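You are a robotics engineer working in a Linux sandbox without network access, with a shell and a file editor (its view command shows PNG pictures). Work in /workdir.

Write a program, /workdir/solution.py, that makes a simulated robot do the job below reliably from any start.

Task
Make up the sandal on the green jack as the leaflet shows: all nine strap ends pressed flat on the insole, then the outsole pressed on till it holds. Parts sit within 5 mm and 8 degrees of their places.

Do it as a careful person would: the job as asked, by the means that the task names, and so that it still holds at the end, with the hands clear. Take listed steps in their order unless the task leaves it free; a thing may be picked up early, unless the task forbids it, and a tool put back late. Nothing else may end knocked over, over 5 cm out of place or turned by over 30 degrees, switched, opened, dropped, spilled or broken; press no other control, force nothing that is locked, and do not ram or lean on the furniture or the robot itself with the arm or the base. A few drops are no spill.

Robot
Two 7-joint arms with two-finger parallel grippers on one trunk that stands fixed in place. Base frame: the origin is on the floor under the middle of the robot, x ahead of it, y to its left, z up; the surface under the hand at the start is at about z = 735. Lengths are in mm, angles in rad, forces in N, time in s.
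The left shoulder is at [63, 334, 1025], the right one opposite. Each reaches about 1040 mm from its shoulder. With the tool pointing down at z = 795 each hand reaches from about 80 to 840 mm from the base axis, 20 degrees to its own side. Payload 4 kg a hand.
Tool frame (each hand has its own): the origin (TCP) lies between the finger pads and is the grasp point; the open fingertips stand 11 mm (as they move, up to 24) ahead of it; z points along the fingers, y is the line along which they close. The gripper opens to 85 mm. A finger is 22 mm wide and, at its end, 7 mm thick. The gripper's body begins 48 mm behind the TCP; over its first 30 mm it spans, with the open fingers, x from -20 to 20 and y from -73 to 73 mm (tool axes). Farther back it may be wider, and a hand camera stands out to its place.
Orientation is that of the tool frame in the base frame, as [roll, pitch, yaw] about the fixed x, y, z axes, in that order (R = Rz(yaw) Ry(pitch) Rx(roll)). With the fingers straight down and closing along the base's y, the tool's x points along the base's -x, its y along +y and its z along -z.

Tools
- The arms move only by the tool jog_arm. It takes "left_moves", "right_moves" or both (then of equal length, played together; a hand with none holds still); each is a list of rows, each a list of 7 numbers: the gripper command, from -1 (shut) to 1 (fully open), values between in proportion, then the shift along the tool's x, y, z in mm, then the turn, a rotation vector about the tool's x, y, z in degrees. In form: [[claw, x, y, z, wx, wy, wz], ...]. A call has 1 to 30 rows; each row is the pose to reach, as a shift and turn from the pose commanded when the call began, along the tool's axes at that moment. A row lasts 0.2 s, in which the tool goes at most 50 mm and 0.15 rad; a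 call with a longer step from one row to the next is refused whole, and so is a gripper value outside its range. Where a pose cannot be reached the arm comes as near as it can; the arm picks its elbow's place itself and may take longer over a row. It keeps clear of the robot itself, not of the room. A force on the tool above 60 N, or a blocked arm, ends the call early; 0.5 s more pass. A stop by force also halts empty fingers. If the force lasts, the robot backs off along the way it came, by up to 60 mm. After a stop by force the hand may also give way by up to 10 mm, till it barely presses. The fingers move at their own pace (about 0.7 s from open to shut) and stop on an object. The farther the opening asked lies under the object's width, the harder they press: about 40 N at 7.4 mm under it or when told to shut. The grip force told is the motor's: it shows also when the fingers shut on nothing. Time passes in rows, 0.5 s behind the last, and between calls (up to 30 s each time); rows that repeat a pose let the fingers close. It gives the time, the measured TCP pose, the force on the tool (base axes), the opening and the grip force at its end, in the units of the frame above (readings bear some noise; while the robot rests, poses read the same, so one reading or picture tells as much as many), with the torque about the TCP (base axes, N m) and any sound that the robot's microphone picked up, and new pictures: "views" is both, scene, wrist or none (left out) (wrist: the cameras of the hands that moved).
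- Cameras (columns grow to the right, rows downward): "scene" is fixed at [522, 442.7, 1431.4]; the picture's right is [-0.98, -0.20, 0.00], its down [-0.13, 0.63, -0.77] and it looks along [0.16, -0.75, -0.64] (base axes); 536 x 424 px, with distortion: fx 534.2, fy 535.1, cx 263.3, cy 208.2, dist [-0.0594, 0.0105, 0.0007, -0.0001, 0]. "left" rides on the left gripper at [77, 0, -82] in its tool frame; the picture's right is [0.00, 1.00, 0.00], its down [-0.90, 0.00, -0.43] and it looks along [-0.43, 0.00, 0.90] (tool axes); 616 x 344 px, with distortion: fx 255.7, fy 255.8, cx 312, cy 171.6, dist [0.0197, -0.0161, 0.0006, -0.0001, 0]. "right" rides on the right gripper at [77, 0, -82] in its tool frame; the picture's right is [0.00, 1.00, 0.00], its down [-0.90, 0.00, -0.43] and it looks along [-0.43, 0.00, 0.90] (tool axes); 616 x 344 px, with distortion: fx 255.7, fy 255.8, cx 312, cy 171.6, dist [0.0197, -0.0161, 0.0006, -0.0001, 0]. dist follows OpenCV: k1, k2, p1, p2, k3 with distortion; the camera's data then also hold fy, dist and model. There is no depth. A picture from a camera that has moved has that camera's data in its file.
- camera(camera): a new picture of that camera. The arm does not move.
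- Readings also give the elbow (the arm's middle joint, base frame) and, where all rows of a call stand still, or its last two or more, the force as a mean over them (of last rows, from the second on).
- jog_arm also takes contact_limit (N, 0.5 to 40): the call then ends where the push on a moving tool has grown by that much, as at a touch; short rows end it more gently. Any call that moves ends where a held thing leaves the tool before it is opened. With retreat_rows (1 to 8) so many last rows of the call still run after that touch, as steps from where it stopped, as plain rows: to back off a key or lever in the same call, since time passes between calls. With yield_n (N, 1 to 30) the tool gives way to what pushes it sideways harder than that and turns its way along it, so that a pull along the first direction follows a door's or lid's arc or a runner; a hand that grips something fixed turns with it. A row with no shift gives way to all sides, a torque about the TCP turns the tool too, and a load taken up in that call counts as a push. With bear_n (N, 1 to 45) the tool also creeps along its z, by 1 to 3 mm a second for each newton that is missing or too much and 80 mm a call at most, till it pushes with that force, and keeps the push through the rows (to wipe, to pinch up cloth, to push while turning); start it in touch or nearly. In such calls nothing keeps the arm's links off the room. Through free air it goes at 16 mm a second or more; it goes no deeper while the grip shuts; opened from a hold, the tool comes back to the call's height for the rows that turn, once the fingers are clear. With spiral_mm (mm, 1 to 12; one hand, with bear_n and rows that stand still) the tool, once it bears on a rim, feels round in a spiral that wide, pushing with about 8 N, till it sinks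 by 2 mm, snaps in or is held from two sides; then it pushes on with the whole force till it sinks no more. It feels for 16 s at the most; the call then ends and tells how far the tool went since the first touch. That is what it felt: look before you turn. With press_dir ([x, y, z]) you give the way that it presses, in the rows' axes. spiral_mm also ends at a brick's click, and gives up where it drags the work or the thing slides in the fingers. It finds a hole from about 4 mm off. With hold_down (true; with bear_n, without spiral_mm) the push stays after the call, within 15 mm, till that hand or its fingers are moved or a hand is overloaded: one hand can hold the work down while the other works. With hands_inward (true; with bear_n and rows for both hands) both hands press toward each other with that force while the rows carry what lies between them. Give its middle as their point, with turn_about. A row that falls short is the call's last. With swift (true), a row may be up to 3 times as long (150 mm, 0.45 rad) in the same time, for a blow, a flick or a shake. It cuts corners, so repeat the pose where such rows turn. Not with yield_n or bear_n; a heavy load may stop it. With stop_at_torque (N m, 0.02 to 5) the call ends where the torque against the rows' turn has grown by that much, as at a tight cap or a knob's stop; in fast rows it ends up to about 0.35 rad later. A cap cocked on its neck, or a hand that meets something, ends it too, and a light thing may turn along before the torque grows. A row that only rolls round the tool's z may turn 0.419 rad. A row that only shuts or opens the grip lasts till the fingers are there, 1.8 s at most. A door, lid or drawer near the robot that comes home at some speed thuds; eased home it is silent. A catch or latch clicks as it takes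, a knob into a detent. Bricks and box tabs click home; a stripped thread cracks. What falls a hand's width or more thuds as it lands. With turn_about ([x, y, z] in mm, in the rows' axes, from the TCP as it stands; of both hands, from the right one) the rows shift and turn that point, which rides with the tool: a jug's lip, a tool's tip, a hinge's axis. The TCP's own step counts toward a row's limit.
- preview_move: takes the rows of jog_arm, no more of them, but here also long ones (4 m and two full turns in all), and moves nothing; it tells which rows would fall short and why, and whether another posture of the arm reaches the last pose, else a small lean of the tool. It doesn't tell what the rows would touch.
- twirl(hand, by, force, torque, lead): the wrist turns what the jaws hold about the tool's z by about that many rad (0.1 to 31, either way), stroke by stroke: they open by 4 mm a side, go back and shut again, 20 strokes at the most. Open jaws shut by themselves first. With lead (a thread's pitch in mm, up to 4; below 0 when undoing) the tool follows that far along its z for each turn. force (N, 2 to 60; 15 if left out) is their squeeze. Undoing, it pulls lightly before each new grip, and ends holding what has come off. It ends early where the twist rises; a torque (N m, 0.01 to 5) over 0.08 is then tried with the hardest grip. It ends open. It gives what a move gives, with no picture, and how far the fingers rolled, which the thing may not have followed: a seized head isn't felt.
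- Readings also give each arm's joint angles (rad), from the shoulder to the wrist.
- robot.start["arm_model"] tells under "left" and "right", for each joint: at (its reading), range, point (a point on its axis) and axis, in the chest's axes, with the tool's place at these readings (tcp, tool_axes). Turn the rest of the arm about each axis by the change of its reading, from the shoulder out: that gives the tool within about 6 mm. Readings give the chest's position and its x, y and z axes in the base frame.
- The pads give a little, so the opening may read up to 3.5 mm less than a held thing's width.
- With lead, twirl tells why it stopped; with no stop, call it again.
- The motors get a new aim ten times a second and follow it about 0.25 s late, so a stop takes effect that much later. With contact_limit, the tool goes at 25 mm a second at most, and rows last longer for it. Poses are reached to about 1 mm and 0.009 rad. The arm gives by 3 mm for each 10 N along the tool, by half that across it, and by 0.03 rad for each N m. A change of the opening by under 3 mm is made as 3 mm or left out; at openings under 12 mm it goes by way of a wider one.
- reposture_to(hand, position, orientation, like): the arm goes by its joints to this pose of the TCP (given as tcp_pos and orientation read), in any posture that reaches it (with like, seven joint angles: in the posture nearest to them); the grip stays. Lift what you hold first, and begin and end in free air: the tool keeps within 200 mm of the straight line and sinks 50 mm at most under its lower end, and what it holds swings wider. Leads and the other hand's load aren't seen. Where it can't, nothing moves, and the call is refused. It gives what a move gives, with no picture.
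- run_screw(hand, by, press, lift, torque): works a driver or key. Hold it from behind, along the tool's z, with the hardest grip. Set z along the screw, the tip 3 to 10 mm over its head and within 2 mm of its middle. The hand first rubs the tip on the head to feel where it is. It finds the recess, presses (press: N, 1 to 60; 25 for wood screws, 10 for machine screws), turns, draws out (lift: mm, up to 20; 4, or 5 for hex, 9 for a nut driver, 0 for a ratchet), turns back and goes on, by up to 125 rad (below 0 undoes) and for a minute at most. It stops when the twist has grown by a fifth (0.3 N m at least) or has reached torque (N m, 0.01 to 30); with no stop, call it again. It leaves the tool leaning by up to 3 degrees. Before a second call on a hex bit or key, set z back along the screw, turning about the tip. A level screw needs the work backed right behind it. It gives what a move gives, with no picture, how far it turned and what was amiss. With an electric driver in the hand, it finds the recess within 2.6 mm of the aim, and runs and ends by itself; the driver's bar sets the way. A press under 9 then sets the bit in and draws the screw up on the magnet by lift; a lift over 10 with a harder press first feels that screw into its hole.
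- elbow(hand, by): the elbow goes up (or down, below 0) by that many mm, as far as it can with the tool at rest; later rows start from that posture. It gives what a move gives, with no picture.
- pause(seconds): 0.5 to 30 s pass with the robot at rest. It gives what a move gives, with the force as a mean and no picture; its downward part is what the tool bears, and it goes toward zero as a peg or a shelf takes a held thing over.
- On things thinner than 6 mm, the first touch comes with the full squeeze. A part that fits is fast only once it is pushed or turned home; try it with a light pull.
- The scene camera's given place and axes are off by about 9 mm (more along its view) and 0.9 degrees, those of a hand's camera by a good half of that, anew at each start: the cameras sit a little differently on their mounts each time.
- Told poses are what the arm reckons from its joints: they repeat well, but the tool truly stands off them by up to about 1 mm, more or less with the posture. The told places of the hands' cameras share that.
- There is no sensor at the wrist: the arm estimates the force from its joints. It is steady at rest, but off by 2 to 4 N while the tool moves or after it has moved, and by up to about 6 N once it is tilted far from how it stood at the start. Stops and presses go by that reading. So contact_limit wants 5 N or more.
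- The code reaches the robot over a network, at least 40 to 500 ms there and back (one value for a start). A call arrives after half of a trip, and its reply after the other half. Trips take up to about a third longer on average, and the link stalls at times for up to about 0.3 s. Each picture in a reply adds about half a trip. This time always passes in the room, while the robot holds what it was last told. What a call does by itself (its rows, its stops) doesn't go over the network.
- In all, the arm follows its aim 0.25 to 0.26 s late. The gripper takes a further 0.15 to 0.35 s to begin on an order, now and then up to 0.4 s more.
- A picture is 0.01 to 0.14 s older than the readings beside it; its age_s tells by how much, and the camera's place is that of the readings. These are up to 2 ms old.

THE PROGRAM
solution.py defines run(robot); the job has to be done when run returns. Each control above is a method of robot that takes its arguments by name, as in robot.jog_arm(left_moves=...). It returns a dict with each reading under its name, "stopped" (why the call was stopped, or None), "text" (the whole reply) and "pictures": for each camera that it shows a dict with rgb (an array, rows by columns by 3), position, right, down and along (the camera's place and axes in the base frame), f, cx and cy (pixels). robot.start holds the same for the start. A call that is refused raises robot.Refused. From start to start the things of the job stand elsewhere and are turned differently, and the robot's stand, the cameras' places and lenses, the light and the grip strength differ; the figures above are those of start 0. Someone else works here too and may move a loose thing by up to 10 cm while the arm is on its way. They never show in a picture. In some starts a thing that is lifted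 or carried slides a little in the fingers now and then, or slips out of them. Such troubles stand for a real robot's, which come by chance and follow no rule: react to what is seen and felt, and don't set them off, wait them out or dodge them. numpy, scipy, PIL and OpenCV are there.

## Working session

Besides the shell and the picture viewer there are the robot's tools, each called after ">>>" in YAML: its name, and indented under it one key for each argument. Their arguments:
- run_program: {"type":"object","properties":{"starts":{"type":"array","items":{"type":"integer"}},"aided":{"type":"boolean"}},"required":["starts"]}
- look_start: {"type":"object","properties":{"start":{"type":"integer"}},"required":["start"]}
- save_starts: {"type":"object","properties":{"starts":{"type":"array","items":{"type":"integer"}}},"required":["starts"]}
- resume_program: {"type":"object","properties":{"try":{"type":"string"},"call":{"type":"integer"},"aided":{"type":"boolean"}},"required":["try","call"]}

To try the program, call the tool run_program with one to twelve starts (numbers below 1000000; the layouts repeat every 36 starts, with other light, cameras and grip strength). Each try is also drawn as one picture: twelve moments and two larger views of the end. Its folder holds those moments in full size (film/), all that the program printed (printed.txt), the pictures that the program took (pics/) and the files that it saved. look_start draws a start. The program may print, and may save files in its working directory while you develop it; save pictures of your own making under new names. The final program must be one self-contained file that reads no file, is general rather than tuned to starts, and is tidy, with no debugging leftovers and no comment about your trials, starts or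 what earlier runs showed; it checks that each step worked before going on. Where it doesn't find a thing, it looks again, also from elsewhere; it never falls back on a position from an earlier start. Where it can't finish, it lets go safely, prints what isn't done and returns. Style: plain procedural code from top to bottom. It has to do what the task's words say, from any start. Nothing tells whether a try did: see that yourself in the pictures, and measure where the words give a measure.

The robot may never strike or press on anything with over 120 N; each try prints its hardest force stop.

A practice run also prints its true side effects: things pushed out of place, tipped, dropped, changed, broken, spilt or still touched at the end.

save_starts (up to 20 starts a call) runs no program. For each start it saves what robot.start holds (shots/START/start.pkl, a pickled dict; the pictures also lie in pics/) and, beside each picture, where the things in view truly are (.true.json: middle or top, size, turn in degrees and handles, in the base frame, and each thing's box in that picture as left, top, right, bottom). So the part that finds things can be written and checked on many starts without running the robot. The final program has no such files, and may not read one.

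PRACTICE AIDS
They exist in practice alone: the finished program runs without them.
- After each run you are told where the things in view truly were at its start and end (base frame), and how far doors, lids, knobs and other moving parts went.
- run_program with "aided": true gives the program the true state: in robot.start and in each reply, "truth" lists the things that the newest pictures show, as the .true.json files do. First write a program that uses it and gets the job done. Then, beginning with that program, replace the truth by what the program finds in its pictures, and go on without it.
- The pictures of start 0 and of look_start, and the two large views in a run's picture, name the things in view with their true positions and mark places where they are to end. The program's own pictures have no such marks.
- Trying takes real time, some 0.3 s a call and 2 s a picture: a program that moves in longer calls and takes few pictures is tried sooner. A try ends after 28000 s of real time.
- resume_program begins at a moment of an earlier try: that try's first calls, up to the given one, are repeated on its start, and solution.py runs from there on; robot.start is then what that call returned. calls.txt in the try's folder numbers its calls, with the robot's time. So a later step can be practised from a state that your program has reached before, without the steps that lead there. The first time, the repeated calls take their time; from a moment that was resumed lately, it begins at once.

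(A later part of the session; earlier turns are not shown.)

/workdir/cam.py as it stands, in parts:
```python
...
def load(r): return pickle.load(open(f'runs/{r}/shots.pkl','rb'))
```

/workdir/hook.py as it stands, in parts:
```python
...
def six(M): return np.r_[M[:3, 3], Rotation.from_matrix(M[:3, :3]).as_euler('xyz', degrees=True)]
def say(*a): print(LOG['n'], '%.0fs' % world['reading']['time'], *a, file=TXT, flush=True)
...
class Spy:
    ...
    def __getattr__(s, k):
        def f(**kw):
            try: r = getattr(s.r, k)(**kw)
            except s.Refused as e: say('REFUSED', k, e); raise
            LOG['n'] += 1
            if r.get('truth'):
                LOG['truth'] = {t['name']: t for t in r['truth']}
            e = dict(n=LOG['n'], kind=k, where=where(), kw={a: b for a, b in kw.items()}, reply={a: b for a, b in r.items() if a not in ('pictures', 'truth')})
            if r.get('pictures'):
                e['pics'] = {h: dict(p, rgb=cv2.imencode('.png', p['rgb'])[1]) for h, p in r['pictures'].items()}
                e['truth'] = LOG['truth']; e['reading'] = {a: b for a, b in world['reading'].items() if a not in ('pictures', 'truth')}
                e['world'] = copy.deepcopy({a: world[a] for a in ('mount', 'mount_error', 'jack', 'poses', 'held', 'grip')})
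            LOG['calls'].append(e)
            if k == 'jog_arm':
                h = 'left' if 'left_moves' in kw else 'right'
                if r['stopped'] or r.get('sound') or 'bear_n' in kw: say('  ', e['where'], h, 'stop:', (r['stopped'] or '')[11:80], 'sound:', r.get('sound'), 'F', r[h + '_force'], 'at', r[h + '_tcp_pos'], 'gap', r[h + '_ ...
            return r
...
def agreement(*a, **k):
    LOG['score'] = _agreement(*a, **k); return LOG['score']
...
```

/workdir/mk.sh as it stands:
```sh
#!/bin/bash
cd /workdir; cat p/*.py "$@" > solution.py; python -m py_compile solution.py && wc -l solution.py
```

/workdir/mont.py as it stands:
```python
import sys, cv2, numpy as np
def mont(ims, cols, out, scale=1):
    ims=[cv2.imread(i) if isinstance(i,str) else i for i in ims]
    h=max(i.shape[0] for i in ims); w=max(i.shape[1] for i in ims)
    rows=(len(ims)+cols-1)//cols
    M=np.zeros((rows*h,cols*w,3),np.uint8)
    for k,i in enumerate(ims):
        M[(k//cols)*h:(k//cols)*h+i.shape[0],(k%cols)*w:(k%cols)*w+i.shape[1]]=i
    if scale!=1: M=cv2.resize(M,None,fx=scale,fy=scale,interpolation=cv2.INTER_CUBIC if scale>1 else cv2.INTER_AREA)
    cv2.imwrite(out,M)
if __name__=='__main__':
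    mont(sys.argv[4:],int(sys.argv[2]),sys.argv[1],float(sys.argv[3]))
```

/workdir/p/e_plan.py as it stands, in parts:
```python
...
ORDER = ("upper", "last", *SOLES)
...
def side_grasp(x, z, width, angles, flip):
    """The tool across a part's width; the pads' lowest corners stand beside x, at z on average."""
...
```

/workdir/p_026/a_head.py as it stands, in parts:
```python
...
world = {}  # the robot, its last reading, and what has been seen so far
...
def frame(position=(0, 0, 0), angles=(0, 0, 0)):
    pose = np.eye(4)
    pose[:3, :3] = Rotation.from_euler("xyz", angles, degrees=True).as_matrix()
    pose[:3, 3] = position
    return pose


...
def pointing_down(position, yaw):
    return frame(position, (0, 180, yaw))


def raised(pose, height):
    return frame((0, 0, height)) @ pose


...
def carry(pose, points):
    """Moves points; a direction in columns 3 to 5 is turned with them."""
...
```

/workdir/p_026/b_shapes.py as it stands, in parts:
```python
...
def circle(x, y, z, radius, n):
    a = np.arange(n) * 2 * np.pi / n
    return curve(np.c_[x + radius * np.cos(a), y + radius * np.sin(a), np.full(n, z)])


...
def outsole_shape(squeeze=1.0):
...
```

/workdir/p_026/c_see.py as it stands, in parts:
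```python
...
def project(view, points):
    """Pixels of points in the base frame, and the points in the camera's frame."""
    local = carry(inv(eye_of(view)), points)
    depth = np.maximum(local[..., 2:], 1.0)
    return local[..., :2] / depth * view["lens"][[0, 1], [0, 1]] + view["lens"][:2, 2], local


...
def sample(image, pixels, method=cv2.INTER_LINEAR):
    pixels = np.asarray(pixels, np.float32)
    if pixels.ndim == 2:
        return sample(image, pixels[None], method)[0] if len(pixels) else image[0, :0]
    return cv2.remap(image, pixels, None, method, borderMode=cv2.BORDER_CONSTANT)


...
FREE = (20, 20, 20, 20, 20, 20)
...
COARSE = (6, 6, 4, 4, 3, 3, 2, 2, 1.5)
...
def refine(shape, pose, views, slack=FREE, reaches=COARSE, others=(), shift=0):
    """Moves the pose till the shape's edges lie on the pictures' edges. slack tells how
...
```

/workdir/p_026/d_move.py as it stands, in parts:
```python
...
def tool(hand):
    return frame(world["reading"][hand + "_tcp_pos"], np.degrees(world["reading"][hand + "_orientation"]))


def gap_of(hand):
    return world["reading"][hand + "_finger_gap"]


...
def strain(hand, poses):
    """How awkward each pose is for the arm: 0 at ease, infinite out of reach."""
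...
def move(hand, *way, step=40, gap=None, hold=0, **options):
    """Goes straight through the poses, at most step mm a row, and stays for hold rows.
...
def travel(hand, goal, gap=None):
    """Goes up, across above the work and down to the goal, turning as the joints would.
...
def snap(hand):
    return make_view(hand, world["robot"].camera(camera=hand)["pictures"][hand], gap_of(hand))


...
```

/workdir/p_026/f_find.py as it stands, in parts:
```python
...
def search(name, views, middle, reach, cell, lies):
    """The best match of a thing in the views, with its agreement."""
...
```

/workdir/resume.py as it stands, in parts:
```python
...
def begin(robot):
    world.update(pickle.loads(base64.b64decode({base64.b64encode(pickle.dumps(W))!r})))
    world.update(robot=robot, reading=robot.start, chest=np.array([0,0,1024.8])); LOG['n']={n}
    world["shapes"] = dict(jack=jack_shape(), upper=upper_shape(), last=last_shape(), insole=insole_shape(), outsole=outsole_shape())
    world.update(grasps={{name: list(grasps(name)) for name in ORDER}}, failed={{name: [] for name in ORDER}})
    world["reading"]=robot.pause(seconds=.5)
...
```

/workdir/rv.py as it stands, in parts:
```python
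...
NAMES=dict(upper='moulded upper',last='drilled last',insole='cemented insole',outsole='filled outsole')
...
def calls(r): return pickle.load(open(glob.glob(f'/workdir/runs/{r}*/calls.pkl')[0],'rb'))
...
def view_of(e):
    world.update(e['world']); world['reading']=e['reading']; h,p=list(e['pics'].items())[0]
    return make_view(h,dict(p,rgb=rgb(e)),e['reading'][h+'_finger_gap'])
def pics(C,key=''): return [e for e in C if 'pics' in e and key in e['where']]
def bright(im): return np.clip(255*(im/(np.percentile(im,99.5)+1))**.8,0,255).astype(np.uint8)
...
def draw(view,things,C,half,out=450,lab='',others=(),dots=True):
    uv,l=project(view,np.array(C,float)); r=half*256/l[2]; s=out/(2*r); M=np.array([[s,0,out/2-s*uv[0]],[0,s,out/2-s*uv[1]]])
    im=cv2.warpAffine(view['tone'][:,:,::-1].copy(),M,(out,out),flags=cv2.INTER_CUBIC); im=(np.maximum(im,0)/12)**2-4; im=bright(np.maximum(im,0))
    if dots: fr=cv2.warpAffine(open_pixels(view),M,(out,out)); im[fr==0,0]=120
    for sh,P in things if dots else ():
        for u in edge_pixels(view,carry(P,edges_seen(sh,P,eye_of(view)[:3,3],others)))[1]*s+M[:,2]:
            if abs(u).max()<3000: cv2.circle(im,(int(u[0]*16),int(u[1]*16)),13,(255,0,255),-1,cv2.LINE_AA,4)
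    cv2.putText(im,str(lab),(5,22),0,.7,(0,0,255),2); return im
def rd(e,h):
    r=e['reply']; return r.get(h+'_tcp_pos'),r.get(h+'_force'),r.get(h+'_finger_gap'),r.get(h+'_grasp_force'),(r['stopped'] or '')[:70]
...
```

```bash
cd /workdir && grep -h blocked runs/027_*/log.txt | cut -c1-220 | sed 's/  */ /g'; grep -h -m1 "stopover" runs/027_*/log.txt | cut -c1-200 | sed 's/  */ /g'; sed -n 4,14p runs/027_start32/log.txt | cut -c1-200 | sed 's/  */ /g'; cat rv.py
```

```text
77 169s free_sole/bring/lay left stop: row 4 (left hand): the arm was blocked (hand on the other arm); the c sound: None F [1.2, 0.2, -1.9] at [406.3, -343.0, 924.4] gap 38.4
155 327s free_sole/bring/lay/travel left stop: row 4 (left hand): the arm was blocked (hand on the other arm); the c sound: None F [-0.4, 2.1, -1.4] at [369.2, -366.9, 868.1] gap 38.4
93 198s free_sole/locate/close_views/look/travel left stop: row 4 (right hand): the arm was blocked (hand on the other arm); the sound: None F [-2.5, 0.4, 0.5] at [365.1, -290.3, 925.8] gap 85.1
81 176s free_sole/bring/lay left stop: row 4 (left hand): the arm was blocked (hand on the other arm); the c sound: None F [-2.4, 0.9, -1.9] at [483.7, -405.5, 948.2] gap 39.1
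92 212s free_sole/bring/lay/travel left stop: row 10 (left hand): the arm was blocked (hand on the other arm); the sound: None F [-0.3, -1.1, -4.3] at [397.2, -306.3, 918.7] gap 38.5
123 271s free_sole/bring/lay left stop: row 4 (left hand): the arm was blocked (hand on the other arm); the c sound: None F [0.4, -1.2, -2.1] at [415.5, -363.0, 910.8] gap 38.5
47 104s stopover left (array([ 390. , -390. , 746.1, 0. , 0. , -60. ]), 'roll -0 pitch -20 yaw -0 flip 0 cost 7.2')
47 95s stopover left (array([ 411. , -378. , 746.1, 0. , 0. , -60. ]), 'roll -0 pitch -20 yaw -0 flip 0 cost 7.2')
47 98s stopover right (array([621. , 69. , 746.1, 0. , 0. , 0. ]), 'roll 3 pitch -30 yaw -12 flip 0 cost 9.9')
47 108s stopover None None
47 106s stopover left (array([ 441. , -408. , 746.1, 0. , 0. , 120. ]), 'roll -0 pitch -30 yaw 6 flip 1 cost 11.5')
47 101s stopover left (array([ 390. , -396. , 746.1, 0. , 0. , 60. ]), 'roll 0 pitch 40 yaw 12 flip 0 cost 12.2')
47 104s stopover left (array([ 381. , -126. , 746.1, 0. , 0. , 0. ]), 'roll -0 pitch -30 yaw -0 flip 0 cost 7.6')
47 96s stopover left (array([ 453. , -330. , 746.1, 0. , 0. , -60. ]), 'roll -0 pitch -10 yaw -0 flip 0 cost 7.0')
47 108s search upper 0.44 [645.2 90. 769.4 1.3 0.2 -3.8] err [-0.9 -1.1 -0. 1.3 0.2 -2.3] tilt 0
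47 108s search last 0.60 [761. -78. 786.3 0.4 -0.8 7.8] err [ 1. -0.1 0.3 0.4 -0.8 0.8] tilt 0
47 108s search insole 0.61 [920. -35.7 748.3 -1.2 0.1 -67.2] err [ 0.3 -1.1 -0.7 -1.2 0.1 -0.2] tilt 0
47 108s search outsole 0.87 [804.1 253.2 740.4 -0.3 -0.1 -57.7] err [-0.1 0.2 -1.6 -0.3 -0.1 0.3] tilt 0
47 108s stopover None None
47 108s stopover left (array([ 624. , -255. , 746.1, 0. , 0. , -60. ]), 'roll -0 pitch -20 yaw -0 flip 0 cost 7.2')
54 140s measure outsole 0.91 rel [151.1 141.4 8.1 -0.5 -0.2 -88.5] err [-0.2 0.1 0.4 -0.5 -0.2 0.2] tilt 0
54 140s stopover left (array([ 624. , -255. , 746.1, 0. , 0. , -60. ]), 'roll -0 pitch -20 yaw -0 flip 0 cost 5.2')
60 158s grip outsole left True score 0.81 gap 38.4 roll -0 pitch -20 yaw -0 flip 0 cost 5.2
64 165s held True 0.70 gap 38.4 rel [-264.5 -205.8 159.9 -0.1 0.5 -90.1] err [-0.3 -0.8 0.2 -0.1 0.5 -0.5] tilt 1
67 169s held True 0.74 gap 38.4 rel [-263.5 -203.9 46.9 0. -0.6 -90.6] err [-0.4 -0.8 0.2 0. -0.6 0.1] tilt 1
import glob,pickle,time,sys,os
for f in sorted(glob.glob('/workdir/p/[a-h]_*.py')): exec(compile(open(f).read(),f,'exec'))
from mont import mont
np.set_printoptions(precision=1,suppress=True,linewidth=190)
def six(M): return np.r_[M[:3,3],Rotation.from_matrix(M[:3,:3]).as_euler('xyz',degrees=True)]
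NAMES=dict(upper='moulded upper',last='drilled last',insole='cemented insole',outsole='filled outsole')
ORD='first second third fourth fifth sixth seventh eighth ninth'.split()
def shapes(): world['shapes']=dict(jack=jack_shape(),upper=upper_shape(),last=last_shape(),insole=insole_shape(),outsole=outsole_shape())
def true_pose(T,n):
    if NAMES[n] not in T: return None
    t=T[NAMES[n]]; M=frame(t['centre'],(0,0,t['yaw']))
    if n=='upper':
        A=[(0,0,0)];B=[t['centre']]
        for o,s in zip(ORD,STRAPS):
            if o+' strap end' in T: A.append((s[0],s[1],34.5)); B.append(T[o+' strap end']['pivot'])
        if len(A)>3:
            A,B=np.array(A),np.array(B); M[:3,:3]=Rotation.align_vectors(B-B.mean(0),A-A.mean(0))[0].as_matrix(); M[:3,3]=B.mean(0)-M[:3,:3]@A.mean(0)
    return M
def calls(r): return pickle.load(open(glob.glob(f'/workdir/runs/{r}*/calls.pkl')[0],'rb'))
def rgb(e): return cv2.imdecode(list(e['pics'].values())[0]['rgb'],1)
def view_of(e):
    world.update(e['world']); world['reading']=e['reading']; h,p=list(e['pics'].items())[0]
    return make_view(h,dict(p,rgb=rgb(e)),e['reading'][h+'_finger_gap'])
def pics(C,key=''): return [e for e in C if 'pics' in e and key in e['where']]
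def bright(im): return np.clip(255*(im/(np.percentile(im,99.5)+1))**.8,0,255).astype(np.uint8)
def plain(E,cols=3,scale=.7,out='v/a.png'):
    ims=[]
    for e in E:
        im=bright(rgb(e)[:,:,::-1]).copy(); cv2.putText(im,f"{e['n']} {e['where'][-28:]}",(5,22),0,.7,(0,0,255),2); ims.append(im)
    mont(ims,cols,out,scale)
def draw(view,things,C,half,out=450,lab='',others=(),dots=True):
    uv,l=project(view,np.array(C,float)); r=half*256/l[2]; s=out/(2*r); M=np.array([[s,0,out/2-s*uv[0]],[0,s,out/2-s*uv[1]]])
    im=cv2.warpAffine(view['tone'][:,:,::-1].copy(),M,(out,out),flags=cv2.INTER_CUBIC); im=(np.maximum(im,0)/12)**2-4; im=bright(np.maximum(im,0))
    if dots: fr=cv2.warpAffine(open_pixels(view),M,(out,out)); im[fr==0,0]=120
    for sh,P in things if dots else ():
        for u in edge_pixels(view,carry(P,edges_seen(sh,P,eye_of(view)[:3,3],others)))[1]*s+M[:,2]:
            if abs(u).max()<3000: cv2.circle(im,(int(u[0]*16),int(u[1]*16)),13,(255,0,255),-1,cv2.LINE_AA,4)
    cv2.putText(im,str(lab),(5,22),0,.7,(0,0,255),2); return im
def rd(e,h):
    r=e['reply']; return r.get(h+'_tcp_pos'),r.get(h+'_force'),r.get(h+'_finger_gap'),r.get(h+'_grasp_force'),(r['stopped'] or '')[:70]
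shapes()
```

```bash
cd /workdir && export OMP_NUM_THREADS=1 OPENBLAS_NUM_THREADS=1 && cat > t.py <<'E'
exec(open("rv.py").read())
for r,a,b in (('027_start4',333,341),('027_start4',362,370),('027_start11',363,371),('027_start11',377,384),('027_start11',394,402),('027_start11',441,449)):
    C=calls(r); print(r)
    for e in C[a-1:b]:
        if 'pics' in e:
            T=e['truth']; print(e['n'],'pic',[(n[0],T[NAMES[n]]['centre'],T[NAMES[n]]['tilt']) for n in ORDER if NAMES[n] in T])
        elif 'right_moves' in e['kw']: print(e['n'],e['where'][-14:],*rd(e,'right')[:4],e['reply'].get('sound') or '')
E
python t.py | sed 's/\.0//g; s/, / /g'
```

```text
027_start4
333 ing/lay/settle [645 -123.2 910.8] [0.3 -1.1 0.5] 39.6 37.3 
334 ing/lay/settle [643.7 -123 910.5] [0.4 -1.5 1.1] 39.6 37.3 
335 ing/lay/settle [644.9 -122.8 910.2] [-1.2 -1.5 1.7] 39.6 37.4 
336 lace/bring/lay [643.9 -123.1 886.8] [0.8 -1.4 1.6] 57.8 40.6 
337 lace/bring/lay [645.1 -122.5 878.5] [0 -1.6 1.6] 58.1 41 
338 ing/lay/let_go [645.1 -122.5 878.5] [0.3 -1.7 1.1] 74.2 0 
339 ing/lay/let_go [644.7 -122.9 923.5] [-0.6 -0.4 0.4] 74.2 0.1 
340 ws/look/travel [621.6 -66.9 982.1] [-0.4 -0.2 1.1] 85.1 0 
341 pic [('u' [671 -124 819] 0) ('l' [669 -122 816] 0) ('i' [665 -122 850] 0) ('o' [670 -122 861] 2)]
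027_start4
362 ole_holds/grip [645.8 -124.4 879.2] [-0.3 -0.2 1.6] 58.1 40.4 
364 pic [('u' [670 -124 819] 0) ('l' [669 -122 816] 0) ('i' [665 -122 850] 0) ('o' [671 -123 861] 1)]
365 /outsole_holds [645.7 -124.3 886.1] [-0.4 -1.8 -2.7] 58.1 40.8 
366 pic [('u' [670 -124 819] 0) ('l' [669 -122 816] 0) ('i' [665 -122 850] 0) ('o' [670 -123 868] 1)]
367 /outsole_holds [646.2 -124.4 878.7] [0.1 -1.2 1.2] 58.1 40.5 
368 e_holds/let_go [646.1 -124.4 878.7] [-0.1 -1.2 1.3] 74.9 0.1 
369 e_holds/let_go [645.8 -125.3 923.8] [-1 -1.1 0.3] 74.2 0.2 
027_start11
363 ing/lay/settle [597.1 -128.6 909] [0.8 0.1 -0.1] 38.4 46.4 
364 ing/lay/settle [598.3 -129.1 908.8] [0.2 -0.5 -0.2] 38.4 46.4 
365 ing/lay/settle [597.2 -128.5 909.2] [0.5 0.6 -0.1] 38.4 46.3 
366 lace/bring/lay [597.6 -128.9 884.7] [0.1 0 0.6] 57.6 49.6 
367 lace/bring/lay [597.9 -128.9 876.6] [1 -1.3 1.7] 57.6 49.9 
368 ing/lay/let_go [597.9 -128.9 876.6] [1.2 -1.3 0.9] 73.9 0.1 
369 ing/lay/let_go [597.8 -128.7 921.1] [1.5 0.4 -0.5] 73.9 0.1 
370 ws/look/travel [571.3 -68.1 982.4] [0.6 0.9 -1.2] 85.1 0 
371 pic [('u' [623 -124 819] 0) ('l' [620 -122 816] 0) ('i' [621 -124 850] 0) ('o' [621 -124 862] 1)]
027_start11
377 outsole/settle [612.1 -124.2 905.1] [0.9 -1.1 1.1] 0 37.1 
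378 outsole/settle [614 -124.3 905.1] [-0.1 0.1 -2] 0 37.1 
379 outsole/settle [612.9 -125.2 905.2] [1.2 -0.7 -0.8] 0 36.8 
380 /press_outsole [613.4 -124.6 894.7] [2.3 1.4 1.1] 0 37.1 
381 /press_outsole [613.8 -124.3 893.8] [-5 -3.4 42] 0 39.9 
382 /press_outsole [617.2 -123 913.7] [1.3 0.8 -0.9] 0 37.5 
383 ws/look/travel [572.7 -67.3 983.6] [-0.1 0 -0.9] 85.1 0.1 
384 pic [('u' [623 -124 819] 0) ('l' [620 -122 817] 0) ('i' [621 -124 850] 0) ('o' [621 -124 862] 1)]
027_start11
394 ole_holds/grip [599.1 -129.9 877.5] [0.8 0.7 0.3] 57.9 49.3 
396 pic [('u' [623 -124 819] 0) ('l' [620 -122 816] 0) ('i' [621 -125 850] 0) ('o' [621 -125 862] 1)]
397 /outsole_holds [599 -129.7 884.3] [2.2 -0.6 -1.8] 57.9 50 
398 pic [('u' [623 -124 819] 0) ('l' [620 -122 816] 0) ('i' [621 -125 850] 0) ('o' [621 -125 868] 1)]
399 /outsole_holds [599.2 -129.7 877.4] [0.5 1.2 1.8] 57.9 49.7 
400 e_holds/let_go [599.4 -129.8 876.3] [-0.3 0.9 1] 74.4 0 
401 e_holds/let_go [599 -129.4 921.3] [0.7 -0.1 -1.9] 74.4 0 
027_start11
441 ole_holds/grip [599.6 -130 876.3] [-0.4 -0.7 2.1] 57.9 49.3 
443 pic [('u' [623 -125 819] 0) ('l' [621 -122 816] 0) ('i' [621 -125 850] 0) ('o' [621 -125 860] 0)]
444 /outsole_holds [599.2 -129.6 881.9] [-0.3 0.8 -4.6] 57.9 49.4 
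445 pic [('u' [623 -124 825] 0) ('l' [621 -123 820] 2) ('i' [621 -124 856] 0) ('o' [621 -124 866] 0)]
446 /outsole_holds [600.2 -130.2 876.2] [0.2 1.4 1] 57.9 49.5 
447 e_holds/let_go [600.2 -130.2 876.2] [1 1.1 0] 74.4 0 
448 e_holds/let_go [599.3 -130.2 921.4] [1.5 0.5 0] 74.4 0.1 
```

```bash
cd /workdir && export OMP_NUM_THREADS=1 OPENBLAS_NUM_THREADS=1 && cat > t.py <<'E'
exec(open("rv.py").read())
import re
C=calls('027_start4')
for e in C[305:342]:
    if 'pics' in e:
        T=e['truth']; print(e['n'],e['where'][-20:],[(n[0],T[NAMES[n]]['centre']) for n in ORDER if NAMES[n] in T])
for d in sorted(glob.glob('runs/02[567]_start*')):
    L=open(d+'/log.txt').read().split('\n'); o=[]
    for l in L:
        if re.search('FOLDED|PLACED (in|out)sole|HOLDS',l):
            m=re.search(r' i\[(.*?)\]',l); n=re.search(r' o\[(.*?)\]',l)
            o.append(l.split()[2][0]+l.split()[3][0]+' '+(','.join(m.group(1).split()[:2]) if m else '-')+(' o'+','.join(n.group(1).split()[:3]) if n else ''))
    if o: print(d[5:],' | '.join(o))
E
python t.py | sed 's/\.0//g; s/, / /g'
```

```text
306 lose_views/look/snap [('u' [670 -124 819]) ('l' [669 -122 816]) ('i' [669 -122 850]) ('o' [390 -396 742])]
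308 lose_views/look/snap [('u' [670 -124 819]) ('l' [669 -122 816]) ('i' [669 -122 850]) ('o' [390 -396 742])]
310 lose_views/look/snap [('u' [670 -124 819]) ('l' [669 -122 816]) ('i' [669 -122 850]) ('o' [390 -396 742])]
312 lose_views/look/snap [('u' [670 -124 819]) ('l' [669 -122 816]) ('i' [669 -122 850]) ('o' [390 -396 742])]
314 lose_views/look/snap [('u' [670 -124 819]) ('l' [669 -122 816]) ('i' [669 -122 850]) ('o' [390 -396 742])]
316 lose_views/look/snap [('u' [670 -124 819]) ('l' [669 -122 816]) ('i' [669 -122 850]) ('o' [390 -396 742])]
318 lose_views/look/snap [('u' [670 -124 819]) ('l' [669 -122 816]) ('i' [669 -122 850]) ('o' [390 -396 742])]
320 lose_views/look/snap [('u' [670 -124 819]) ('l' [669 -122 816]) ('i' [669 -122 850]) ('o' [390 -396 742])]
322 lace/bring/grip/snap [('u' [670 -124 819]) ('l' [669 -122 816]) ('i' [669 -122 850]) ('o' [390 -396 742])]
330 ay/look_at_held/snap [('u' [670 -124 819]) ('l' [669 -122 816]) ('i' [669 -122 850]) ('o' [672 -125 895])]
332 ay/look_at_held/snap [('u' [670 -124 819]) ('l' [669 -122 816]) ('i' [669 -122 850]) ('o' [669 -122 894])]
341 lose_views/look/snap [('u' [671 -124 819]) ('l' [669 -122 816]) ('i' [665 -122 850]) ('o' [670 -122 861])]
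025_start0 Pi 5.7,0.2 | Fu 2.7,-0.1 | Pi 5.7,0.2
025_start20 Pi 6.5,-0.1 | Fu 4.5,-0.4 | Pi 4.5,-0.4 | Po 4.6,-1.4 o4.8,-2.4,126.7 | HT 5.8,-2.2 o5.8,-2.2,125.7
025_start31 Pi 6.8,0.1 | Fu 2.8,-1.1 | Pi 6.8,0.1
025_start34 Pi 6.5,0.3 | Fu 4.7,-1. | Pi 4.7,-1. | Po 4.8,-1.3 o4.2,2.6,126.7 | HT 4.8,-1.3 o4.3,1.6,126.7
025_start4 Pi 6.6,0.9 | Fu 4.5,-0. | Pi 4.5,-0.
025_start9 Pi 6.4,-0.6 | Fu 4.4,-0.2 | Pi 4.4,-0.2 | Po 5.4,-0.4 o5.4,-0.4,126.7 | HT 6.4,-0.6 o6.4,-0.6,125.7
026_start0 Pi 6.6,0.1 | Fu 5.5,1. | Pi 5.5,1. | Po 4.5,0.9 o4.5,0.9,126.7 | HT 5.5,1. o5.5,1.,125.7
026_start1 Pi 5.9,1.6 | Fu 4.9,1.7 | Pi 6.8,-0.4 | Po 7.4,0.4 o8.4,0.4,126.7 | HT 8.4,0.4 o8.4,0.4,125.7
026_start2 Pi 6.2,0.5 | Fu 4.1,-0. | Pi 6.4,1.5 | Po 6.1,0.2 o6.1,0.2,126.7 | HT 7.,-0. o7.,-0.,125.7
026_start3 Pi 4.7,0.6 | Fu 2.8,0.7
026_start31 Pi 6.8,0.2 | Fu 4.9,-1. | Pi 4.9,-1. | Po 4.9,-2. o4.9,-2.,126.7 | HT 6.9,-1.8 o7.,-2.8,125.7
026_start4 Pi 6.5,1. | Fu 4.5,1. | Pi 4.5,1. | Po 3.4,0. o3.4,-1.,126.7 | HT 4.4,-1. o4.4,-2.,125.7
026_start6 Pi 6.4,0.8 | Fu 4.5,-0.4 | Pi 4.5,-0.4 | Po 4.5,-0.4 o4.5,-0.4,126.7 | HT 4.5,-0.4 o4.5,-0.4,125.7
027_start11 Pi 5.7,0.1 | Fu 3.5,-0. | Pi 3.5,-0. | Po 5.5,-0.4 o5.5,-0.4,127.7 | HF 5.3,-1.4 o5.3,-1.4,127.7 | Po 4.5,-0.2 o4.5,-0.2,126.7 | HT 6.4,-0.6 o6.4,-0.6,125.7
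027_start3 Pi 4.7,0.5 | Fu 2.6,-0.3 | Pi 2.6,-0.3 | Po 1.6,-0.2 o1.6,-0.2,126.7 | HT 3.5,-1.4 o3.5,-1.4,125.7
027_start33 Pi 5.5,-0.3 | Fu 2.5,-0.3 | Pi 6.,2. | Po 6.,2. o6.,2.,126.7 | HT 7.8,0.6 o7.8,0.6,125.7
027_start4 Pi 5.6,0.9 | Fu 4.6,1. | Pi 4.6,1. | Po 0.6,1.1 o5.6,0.9,126.7 | HF 0.6,1.1 o5.6,-0.1,125.7 | Po -1.4,1.1 o3.6,-0.,125.7 | HF -0.4,1.1 o4.6,-0.,125.7 | Po -0.4,1.1 o4.6,-0.,125.7 | HF 0.6,0.1 o6.5,-1.1,125.7
027_start7 Pi 6.4,1.3 | Fu 4.5,0.2 | Pi 4.5,0.2 | Po 6.5,0.3 o5.5,0.3,126.7 | HT 5.6,-0.7 o5.6,-0.7,125.7
027_start8 Pi 5.8,0.6 | Fu 4.7,-0.3 | Pi 4.7,-0.3 | Po 4.5,-0.7 o5.4,-1.8,126.7 | HT 5.4,-1.8 o5.4,-1.8,125.7
```

```bash
cd /workdir && export OMP_NUM_THREADS=1 OPENBLAS_NUM_THREADS=1 && cat > t.py <<'E'
exec(open("rv.py").read())
for d in sorted(glob.glob('runs/02[567]_start*')):
    C=calls(d[5:]+'/..//'+d[5:]) if 0 else pickle.load(open(d+'/calls.pkl','rb'))
    for i,e in enumerate(C):
        if 'bear_n' in e['kw'] and 'press_outsole' in e['where']:
            h='left' if 'left_moves' in e['kw'] else 'right'
            a,b=rd(C[i-1],h),rd(e,h)
            before=[x for x in C[:i] if 'pics' in x][-1]['truth']; after=[x for x in C[i:] if 'pics' in x][0]['truth']
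            lift=[x for x in C[i:] if 'pics' in x and x['where'].endswith('outsole_holds/snap')]
            lift=[lift[0]['truth'].get(NAMES[n],{'centre':[0]*3})['centre'][2] for n in ORDER] if lift else None
            o=NAMES['outsole']; n=NAMES['insole']
            print(d[5:],e['kw']['bear_n'],'dz',round(b[0][2]-a[0][2],1),'F',a[1][2],b[1][2],'o',before[o]['centre'][2],before[o]['tilt'],after[o]['centre'][2],after[o]['tilt'],'o-i',np.subtract(after[o]['centre'],after[n]['centre'])[:2] if n in after else '','lift',lift,e['reply'].get('sound'),'t',round(e['reply']['time']-C[i-1]['reply']['time'],1))
print(e['reply']['text'][:0])
E
python t.py | sed 's/\.0//g; s/, / /g'
```

```text
025_start20 40 dz -1.8 F 1.7 40.6 o 861 0 860 0 o-i [0. 0.] lift [825 820 856 866] None t 6.6
025_start34 40 dz -0.5 F 0.9 42 o 861 2 861 2 o-i [0. 4.] lift [819 816 850 869] None t 6.7
025_start9 40 dz -1.8 F 0.8 41.5 o 861 0 860 0 o-i [0. 0.] lift [825 820 856 866] None t 6.6
026_start0 40 dz -1.3 F 1 40.8 o 861 0 860 0 o-i [0. 0.] lift [824 820 855 865] None t 6.7
026_start1 40 dz -1.6 F 1 41.5 o 861 0 860 0 o-i [0. 0.] lift [824 820 856 865] None t 6.8
026_start2 40 dz -1.7 F 0.8 41.2 o 861 0 860 0 o-i [0. 0.] lift [824 820 856 865] None t 6.9
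026_start31 40 dz -1.7 F 0.4 41.3 o 861 0 860 0 o-i [0. 0.] lift [825 820 856 866] None t 6.7
026_start4 40 dz -1.4 F 2 41.5 o 861 0 860 0 o-i [0. 0.] lift [825 820 856 866] None t 6.6
026_start6 40 dz -1.7 F 0.4 41 o 861 0 860 0 o-i [0. 0.] lift [825 820 856 866] None t 6.9
027_start11 40 dz -0.9 F 1.1 42 o 862 1 862 1 o-i [0. 0.] lift [819 816 850 868] None t 6.7
027_start11 45 dz -2 F 0.3 47.3 o 861 0 860 0 o-i [0. 0.] lift [825 820 856 866] None t 6.7
027_start3 40 dz -1.5 F 1.7 41.3 o 861 0 860 0 o-i [0. 0.] lift [824 820 855 865] None t 6.7
027_start33 40 dz -1.6 F 0.6 41.2 o 861 0 860 0 o-i [0. 0.] lift [825 820 856 866] None t 6.8
027_start4 40 dz -0.6 F 2.8 42.6 o 861 2 861 2 o-i [5. 0.] lift [819 816 850 868] None t 6.6
027_start4 45 dz -0.4 F 3.4 45.5 o 860 0 860 0 o-i [ 6. -2.] lift [819 816 850 866] None t 6.6
027_start4 45 dz -0.5 F 2.5 47.4 o 860 0 860 0 o-i [ 6. -1.] lift [819 816 850 867] None t 6.6
027_start7 40 dz -1.6 F 0.7 42.6 o 861 0 860 0 o-i [0. 0.] lift [824 820 856 865] None t 6.7
027_start8 40 dz -1.7 F 0.2 40.4 o 861 0 860 0 o-i [0. 0.] lift [825 820 856 866] None t 6.5
```

```bash
cd /workdir && export OMP_NUM_THREADS=1 OPENBLAS_NUM_THREADS=1 && cat resume.py; grep -n "grip outsole" runs/027_start8/log.txt | cut -c1-80; python resume.py 027_start8 329 > res.py; cat > x.py <<'E'

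def _run(robot):
    restore(robot)
    move('left', raised(tool('left'), 60), step=10)
    # tool pointing to -y, horizontal
    G = frame((520, 60, 1050), (90, 0, 0)) @ frame(angles=(0, 0, 90))
    travel('left', G)
    say('left', six(tool('left')))
    P = tool('left') @ world['held']['left'][1] if 'left' in world['held'] else None
    say('P', None if P is None else six(P))
    c = P[:3, 3]
    for yaw in (0, 30, -30, 60):
        cam = frame(c, (0, 0, -yaw)) @ frame((0, -190, 0), (-90, 0, 0)) @ frame(angles=(0, 0, 180))
        T = cam @ inv(world['mount']['right'])
        say('strain', strain('right', [T]))
        travel('right', T); snap('right')
E
head -c 600 res.py
```

```text
import sys,pickle,glob,base64,zlib
r,n=sys.argv[1],int(sys.argv[2])
C=pickle.load(open(glob.glob(f'runs/{r}*/calls.pkl')[0],'rb'))
e=[e for e in C if 'pics' in e and e['n']<=n][-1]; W=e['world']
W['arm']=pickle.load(open('shots/0/start.pkl','rb'))['arm_model']
for c in C:
    if c['n']<=n:
        for h in('left','right'):
            if h+'_moves' in c['kw']: W['grip'][h]=c['kw'][h+'_moves'][-1][0]
print(f'''
import base64
def begin(robot):
    world.update(pickle.loads(base64.b64decode({base64.b64encode(pickle.dumps(W))!r})))
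    world.update(robot=robot, reading=robot.start, chest=np.array([0,0,1024.8])); LOG['n']={n}
    world["shapes"] = dict(jack=jack_shape(), upper=upper_shape(), last=last_shape(), insole=insole_shape(), outsole=outsole_shape())
    world.update(grasps={{name: list(grasps(name)) for name in ORDER}}, failed={{name: [] for name in ORDER}})
    world["reading"]=robot.pause(seconds=.5)
''')
11:61 143s grip outsole left True score 0.78 gap 40.5 roll -0 pitch -10 yaw -0 f
18:82 191s grip outsole left True score 0.76 gap 40.5 roll -0 pitch -10 yaw -0 f
25:103 239s grip outsole left True score 0.78 gap 39.9 roll -0 pitch -10 yaw -0 
33:127 289s grip outsole left True score 0.80 gap 39.9 roll -0 pitch -10 yaw -0 
68:329 605s grip outsole left True score 0.80 gap 39.9 roll -0 pitch -10 yaw -0 
78:368 674s grip outsole left True score 0.74 gap 58.5 roll -0 pitch -10 yaw -0 

import base64
def begin(robot):
    world.update(pickle.loads(base64.b64decode(b'gASVmw4AAAAAAAB9lCiMBW1vdW50lH2UKIwEbGVmdJSMFm51bXB5Ll9jb3JlLm11bHRpYXJyYXmUjAxfcmVjb25zdHJ1Y3SUk5SMBW51bXB5lIwHbmRhcnJheZSTlEsAhZRDAWKUh5RSlChLAUsESwSGlGgHjAVkdHlwZZSTlIwCZjiUiYiHlFKUKEsDjAE8lE5OTkr/////Sv////9LAHSUYolDgLZlVlZZRfi+9MGA/SHe7L9Cm3vpmJ3bv1TUaRnPMFNA8C6s5///7z+Xac0AZrYjv0Z459Y5FzE/ADBAg+pakT8n+3uutKszv9DYAc6Yndu/Ufxs6SHe7D8wy5f5yE9UwAAAAAAAAAAAAAAAAAAAAAAAAAAAAAAAAAAAAAAAAPA/lHSUYowFcmlnaHSUaAZoCUsAhZRoC4eUUpQoSwFLBEsEhpRoE4lDgK8pKLBypVm/oMm/E1ff7L/E/8AGgJjbv8BSSVnUDFNAuiDnbf3/7z9fViOFFOFWvwxSRjvsNE
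```

```bash
cd /workdir && export OMP_NUM_THREADS=1 OPENBLAS_NUM_THREADS=1 && python resume.py 027_start8 61 > res.py; cat > x.py <<'E'

def _run(robot):
    begin(robot)
    move('left', raised(tool('left'), 100), step=10)
    G = frame((520, 0, 1050), (-80, 0, 0)) @ pointing_down((0, 0, 0), 180)
    say('strain', strain('left', [G]), G[:3, 2])
    travel('left', G)
    c = carry(tool('left'), (22, 0, 20))
    for lean, yaw in ((85, 0), (60, 0), (40, 0), (25, 0), (10, 0), (85, 45)):
        T = frame(c, (lean, 0, yaw)) @ pointing_down((0, 0, 0), 180)
        T = T @ frame(-carry(world['mount']['right'], (0, 0, 170)))
        say('strain', strain('right', [T]))
        travel('right', T); snap('right')
E
./mk.sh hook.py res.py x.py
```

```text
1468 solution.py
```

>>> resume_program:
  try: "027_start8"
  call: 61
  aided: true

```text
start 8: the program ran to its end; ended at 170 s after 16 calls; force stops 0; side effects: jack outsole is still touched; picture: runs/028_start8/film.png
truly, at the start (base frame, mm): moulded upper middle [484.0, -31.0, 781.0], turned 150.0 degrees; drilled last middle [669.0, -271.0, 786.0], turned -29.0 degrees; cemented insole middle [786.0, -222.0, 749.0], turned -83.0 degrees; filled outsole middle [679.0, 42.0, 742.0], turned -81.0 degrees; ninth strap end middle [489.0, -73.0, 823.0], turned to 125.0 degrees (shut 0.0, open 125.0); first strap end middle [456.0, -59.0, 822.0], turned to 125.0 degrees (shut 0.0, open 125.0); sixth strap end middle [463.0, 16.0, 822.0], turned to 125.0 degrees (shut 0.0, open 125.0); fifth strap end middle [438.0, 15.0, 822.0], turned to 125.0 degrees (shut 0.0, open 125.0); second strap end middle [436.0, -47.0, 822.0], turned to 125.0 degrees (shut 0.0, open 125.0); seventh strap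 end middle [486.0, 8.0, 822.0], turned to 125.0 degrees (shut 0.0, open 125.0); fourth strap end middle [412.0, -1.0, 822.0], turned to 125.0 degrees (shut 0.0, open 125.0); third strap end middle [416.0, -31.0, 822.0], turned to 125.0 degrees (shut 0.0, open 125.0); eighth strap end middle [522.0, -17.0, 823.0], turned to 125.0 degrees (shut 0.0, open 125.0); peg block middle [649.0, -261.0, 753.0], turned -29.0 degrees; left footbed middle [617.0, -417.0, 750.0], turned 7.0 degrees; rib rest middle [617.0, -417.0, 741.0], turned 7.0 degrees
truly, at the end (base frame, mm): moulded upper middle [484.0, -31.0, 781.0], turned 150.0 degrees; drilled last middle [669.0, -271.0, 786.0], turned -29.0 degrees; cemented insole middle [786.0, -222.0, 749.0], turned -83.0 degrees; filled outsole middle [542.0, -22.0, 1046.0], turned -11.0 degrees; eighth strap end middle [522.0, -17.0, 823.0], turned to 125.0 degrees (shut 0.0, open 125.0); seventh strap end middle [486.0, 8.0, 822.0], turned to 125.0 degrees (shut 0.0, open 125.0); sixth strap end middle [463.0, 16.0, 822.0], turned to 125.0 degrees (shut 0.0, open 125.0); ninth strap end middle [489.0, -73.0, 823.0], turned to 125.0 degrees (shut 0.0, open 125.0); fifth strap end middle [438.0, 15.0, 822.0], turned to 125.0 degrees (shut 0.0, open 125.0); first strap end middle [456.0, -59.0, 822.0], turned to 125.0 degrees (shut 0.0, open 125.0); second strap end middle [436.0, -47.0, 822.0], turned to 125.0 degrees (shut 0.0, open 125.0); fourth strap end middle [412.0, -1.0, 822.0], turned to 125.0 degrees (shut 0.0, open 125.0); third strap end middle [416.0, -31.0, 822.0], turned to 125.0 degrees (shut 0.0, open 125.0); toe rest middle [516.0, 1.0, 753.0], turned 28.0 degrees; peg block middle [649.0, -261.0, 753.0], turned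 -29.0 degrees; polishing cloth middle [522.0, 316.0, 755.0], its own corners [[487.0, 430.0, 738.0], [518.0, 333.0, 736.0], [625.0, 220.0, 736.0], [471.0, 350.0, 748.0]], 20% lying open
truly, parts that move: ninth strap end turns from 0 (shut) to 125 (open) degrees: 125 at the start, 125 to 125 on the way, 125 at the end; first strap end turns from 0 (shut) to 125 (open) degrees: 125 at the start, 125 to 125 on the way, 125 at the end; sixth strap end turns from 0 (shut) to 125 (open) degrees: 125 at the start, 125 to 125 on the way, 125 at the end; fifth strap end turns from 0 (shut) to 125 (open) degrees: 125 at the start, 125 to 125 on the way, 125 at the end; second strap end turns from 0 (shut) to 125 (open) degrees: 125 at the start, 125 to 125 on the way, 125 at the end; seventh strap end turns from 0 (shut) to 125 (open) degrees: 125 at the start, 125 to 125 on the way, 125 at the end; fourth strap end turns from 0 (shut) to 125 (open) degrees: 125 at the start, 125 to 125 on the way, 125 at the end; third strap end turns from 0 (shut) to 125 (open) degrees: 125 at the start, 125 to 125 on the way, 125 at the end
```

```bash
cd /workdir && export OMP_NUM_THREADS=1 OPENBLAS_NUM_THREADS=1 && cat > t.py <<'E'
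exec(open("rv.py").read())
C=calls('028_start8'); E=pics(C)
ims=[]
for e in E:
    v=view_of(e); ims.append(draw(v,[],e['truth'][NAMES['outsole']]['centre'],85,500,e['n'],dots=False))
mont(ims,3,'v/a.png',1)
E
python t.py
```

```text
(no output)
```

View /workdir/v/a.png

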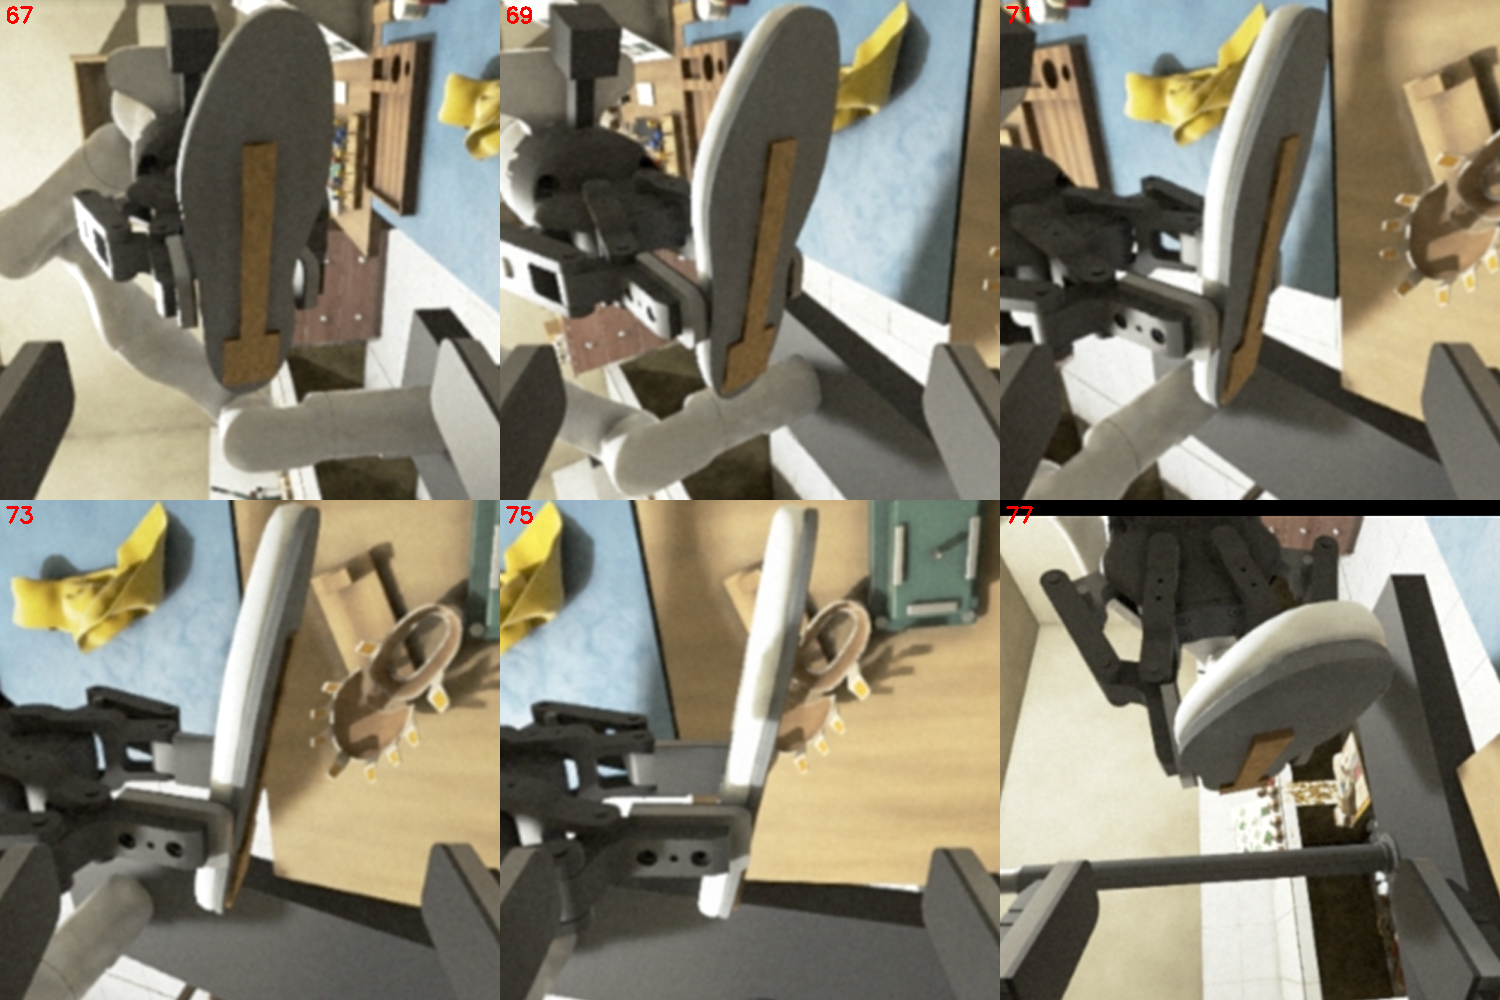

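```bash
cd /workdir && export OMP_NUM_THREADS=1 OPENBLAS_NUM_THREADS=1 && cat > t.py <<'E'
exec(open("rv.py").read())
C=calls('028_start8'); E=pics(C)
V=[view_of(e) for e in E]
G=side_grasp(-22,-5.5,39,(0,-10,0),0)
P0=tool('left')@inv(G)
print(six(P0),gap_of('left'))
for sq in (.6,.66,.72,.78,.85,1):
    sh=outsole_shape(sq); P=refine(sh,P0,V,FREE,COARSE); print(sq,round(agreement(sh,P,V),2),six(inv(P0)@P))
sq=.66; sh=outsole_shape(sq); P=refine(sh,P0,V,FREE,COARSE)
ims=[]
for v in (V[0],V[1],V[2]):
    xs,ys=np.arange(-80,80,1/8),np.arange(-25,25,1/8)
    pts=np.stack(np.meshgrid(xs,ys*sq,[-7]),-1)[:,:,0]
    im=sample(v['tone'],project(v,carry(P,pts))[0],cv2.INTER_CUBIC)[:,:,::-1]; im=bright(np.maximum((im/12)**2-4,0)).copy()
    for x in range(-80,80,10):
        for y in range(-20,25,10): cv2.circle(im,((x+80)*8,(y+25)*8),3 if x==0 or y==0 else 2,(255,0,255) if x==0 or y==0 else (255,255,0),-1)
    ims.append(im)
mont(ims[:2],1,'v/a.png',1)
E
python t.py
```

```text
[ 541.3  -20.5 1045.2  -80.3    1.9  -10.1] 40.5
0.6 0.42 [ 1.4 -2.3 -1.6 -3.3  0.1  0.2]
0.66 0.46 [ 1.4 -1.  -1.5 -2.1  0.   0.2]
0.72 0.49 [ 1.1  0.1 -1.5 -0.8  0.1 -0.5]
0.78 0.45 [ 0.1  0.7 -1.3  1.2  0.1 -1.1]
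0.85 0.43 [ 0.4  1.5 -1.1  2.3  0.1 -1.3]
1 0.33 [ 0.1 -0.7 -1.3  4.5  0.2 -0.9]
```

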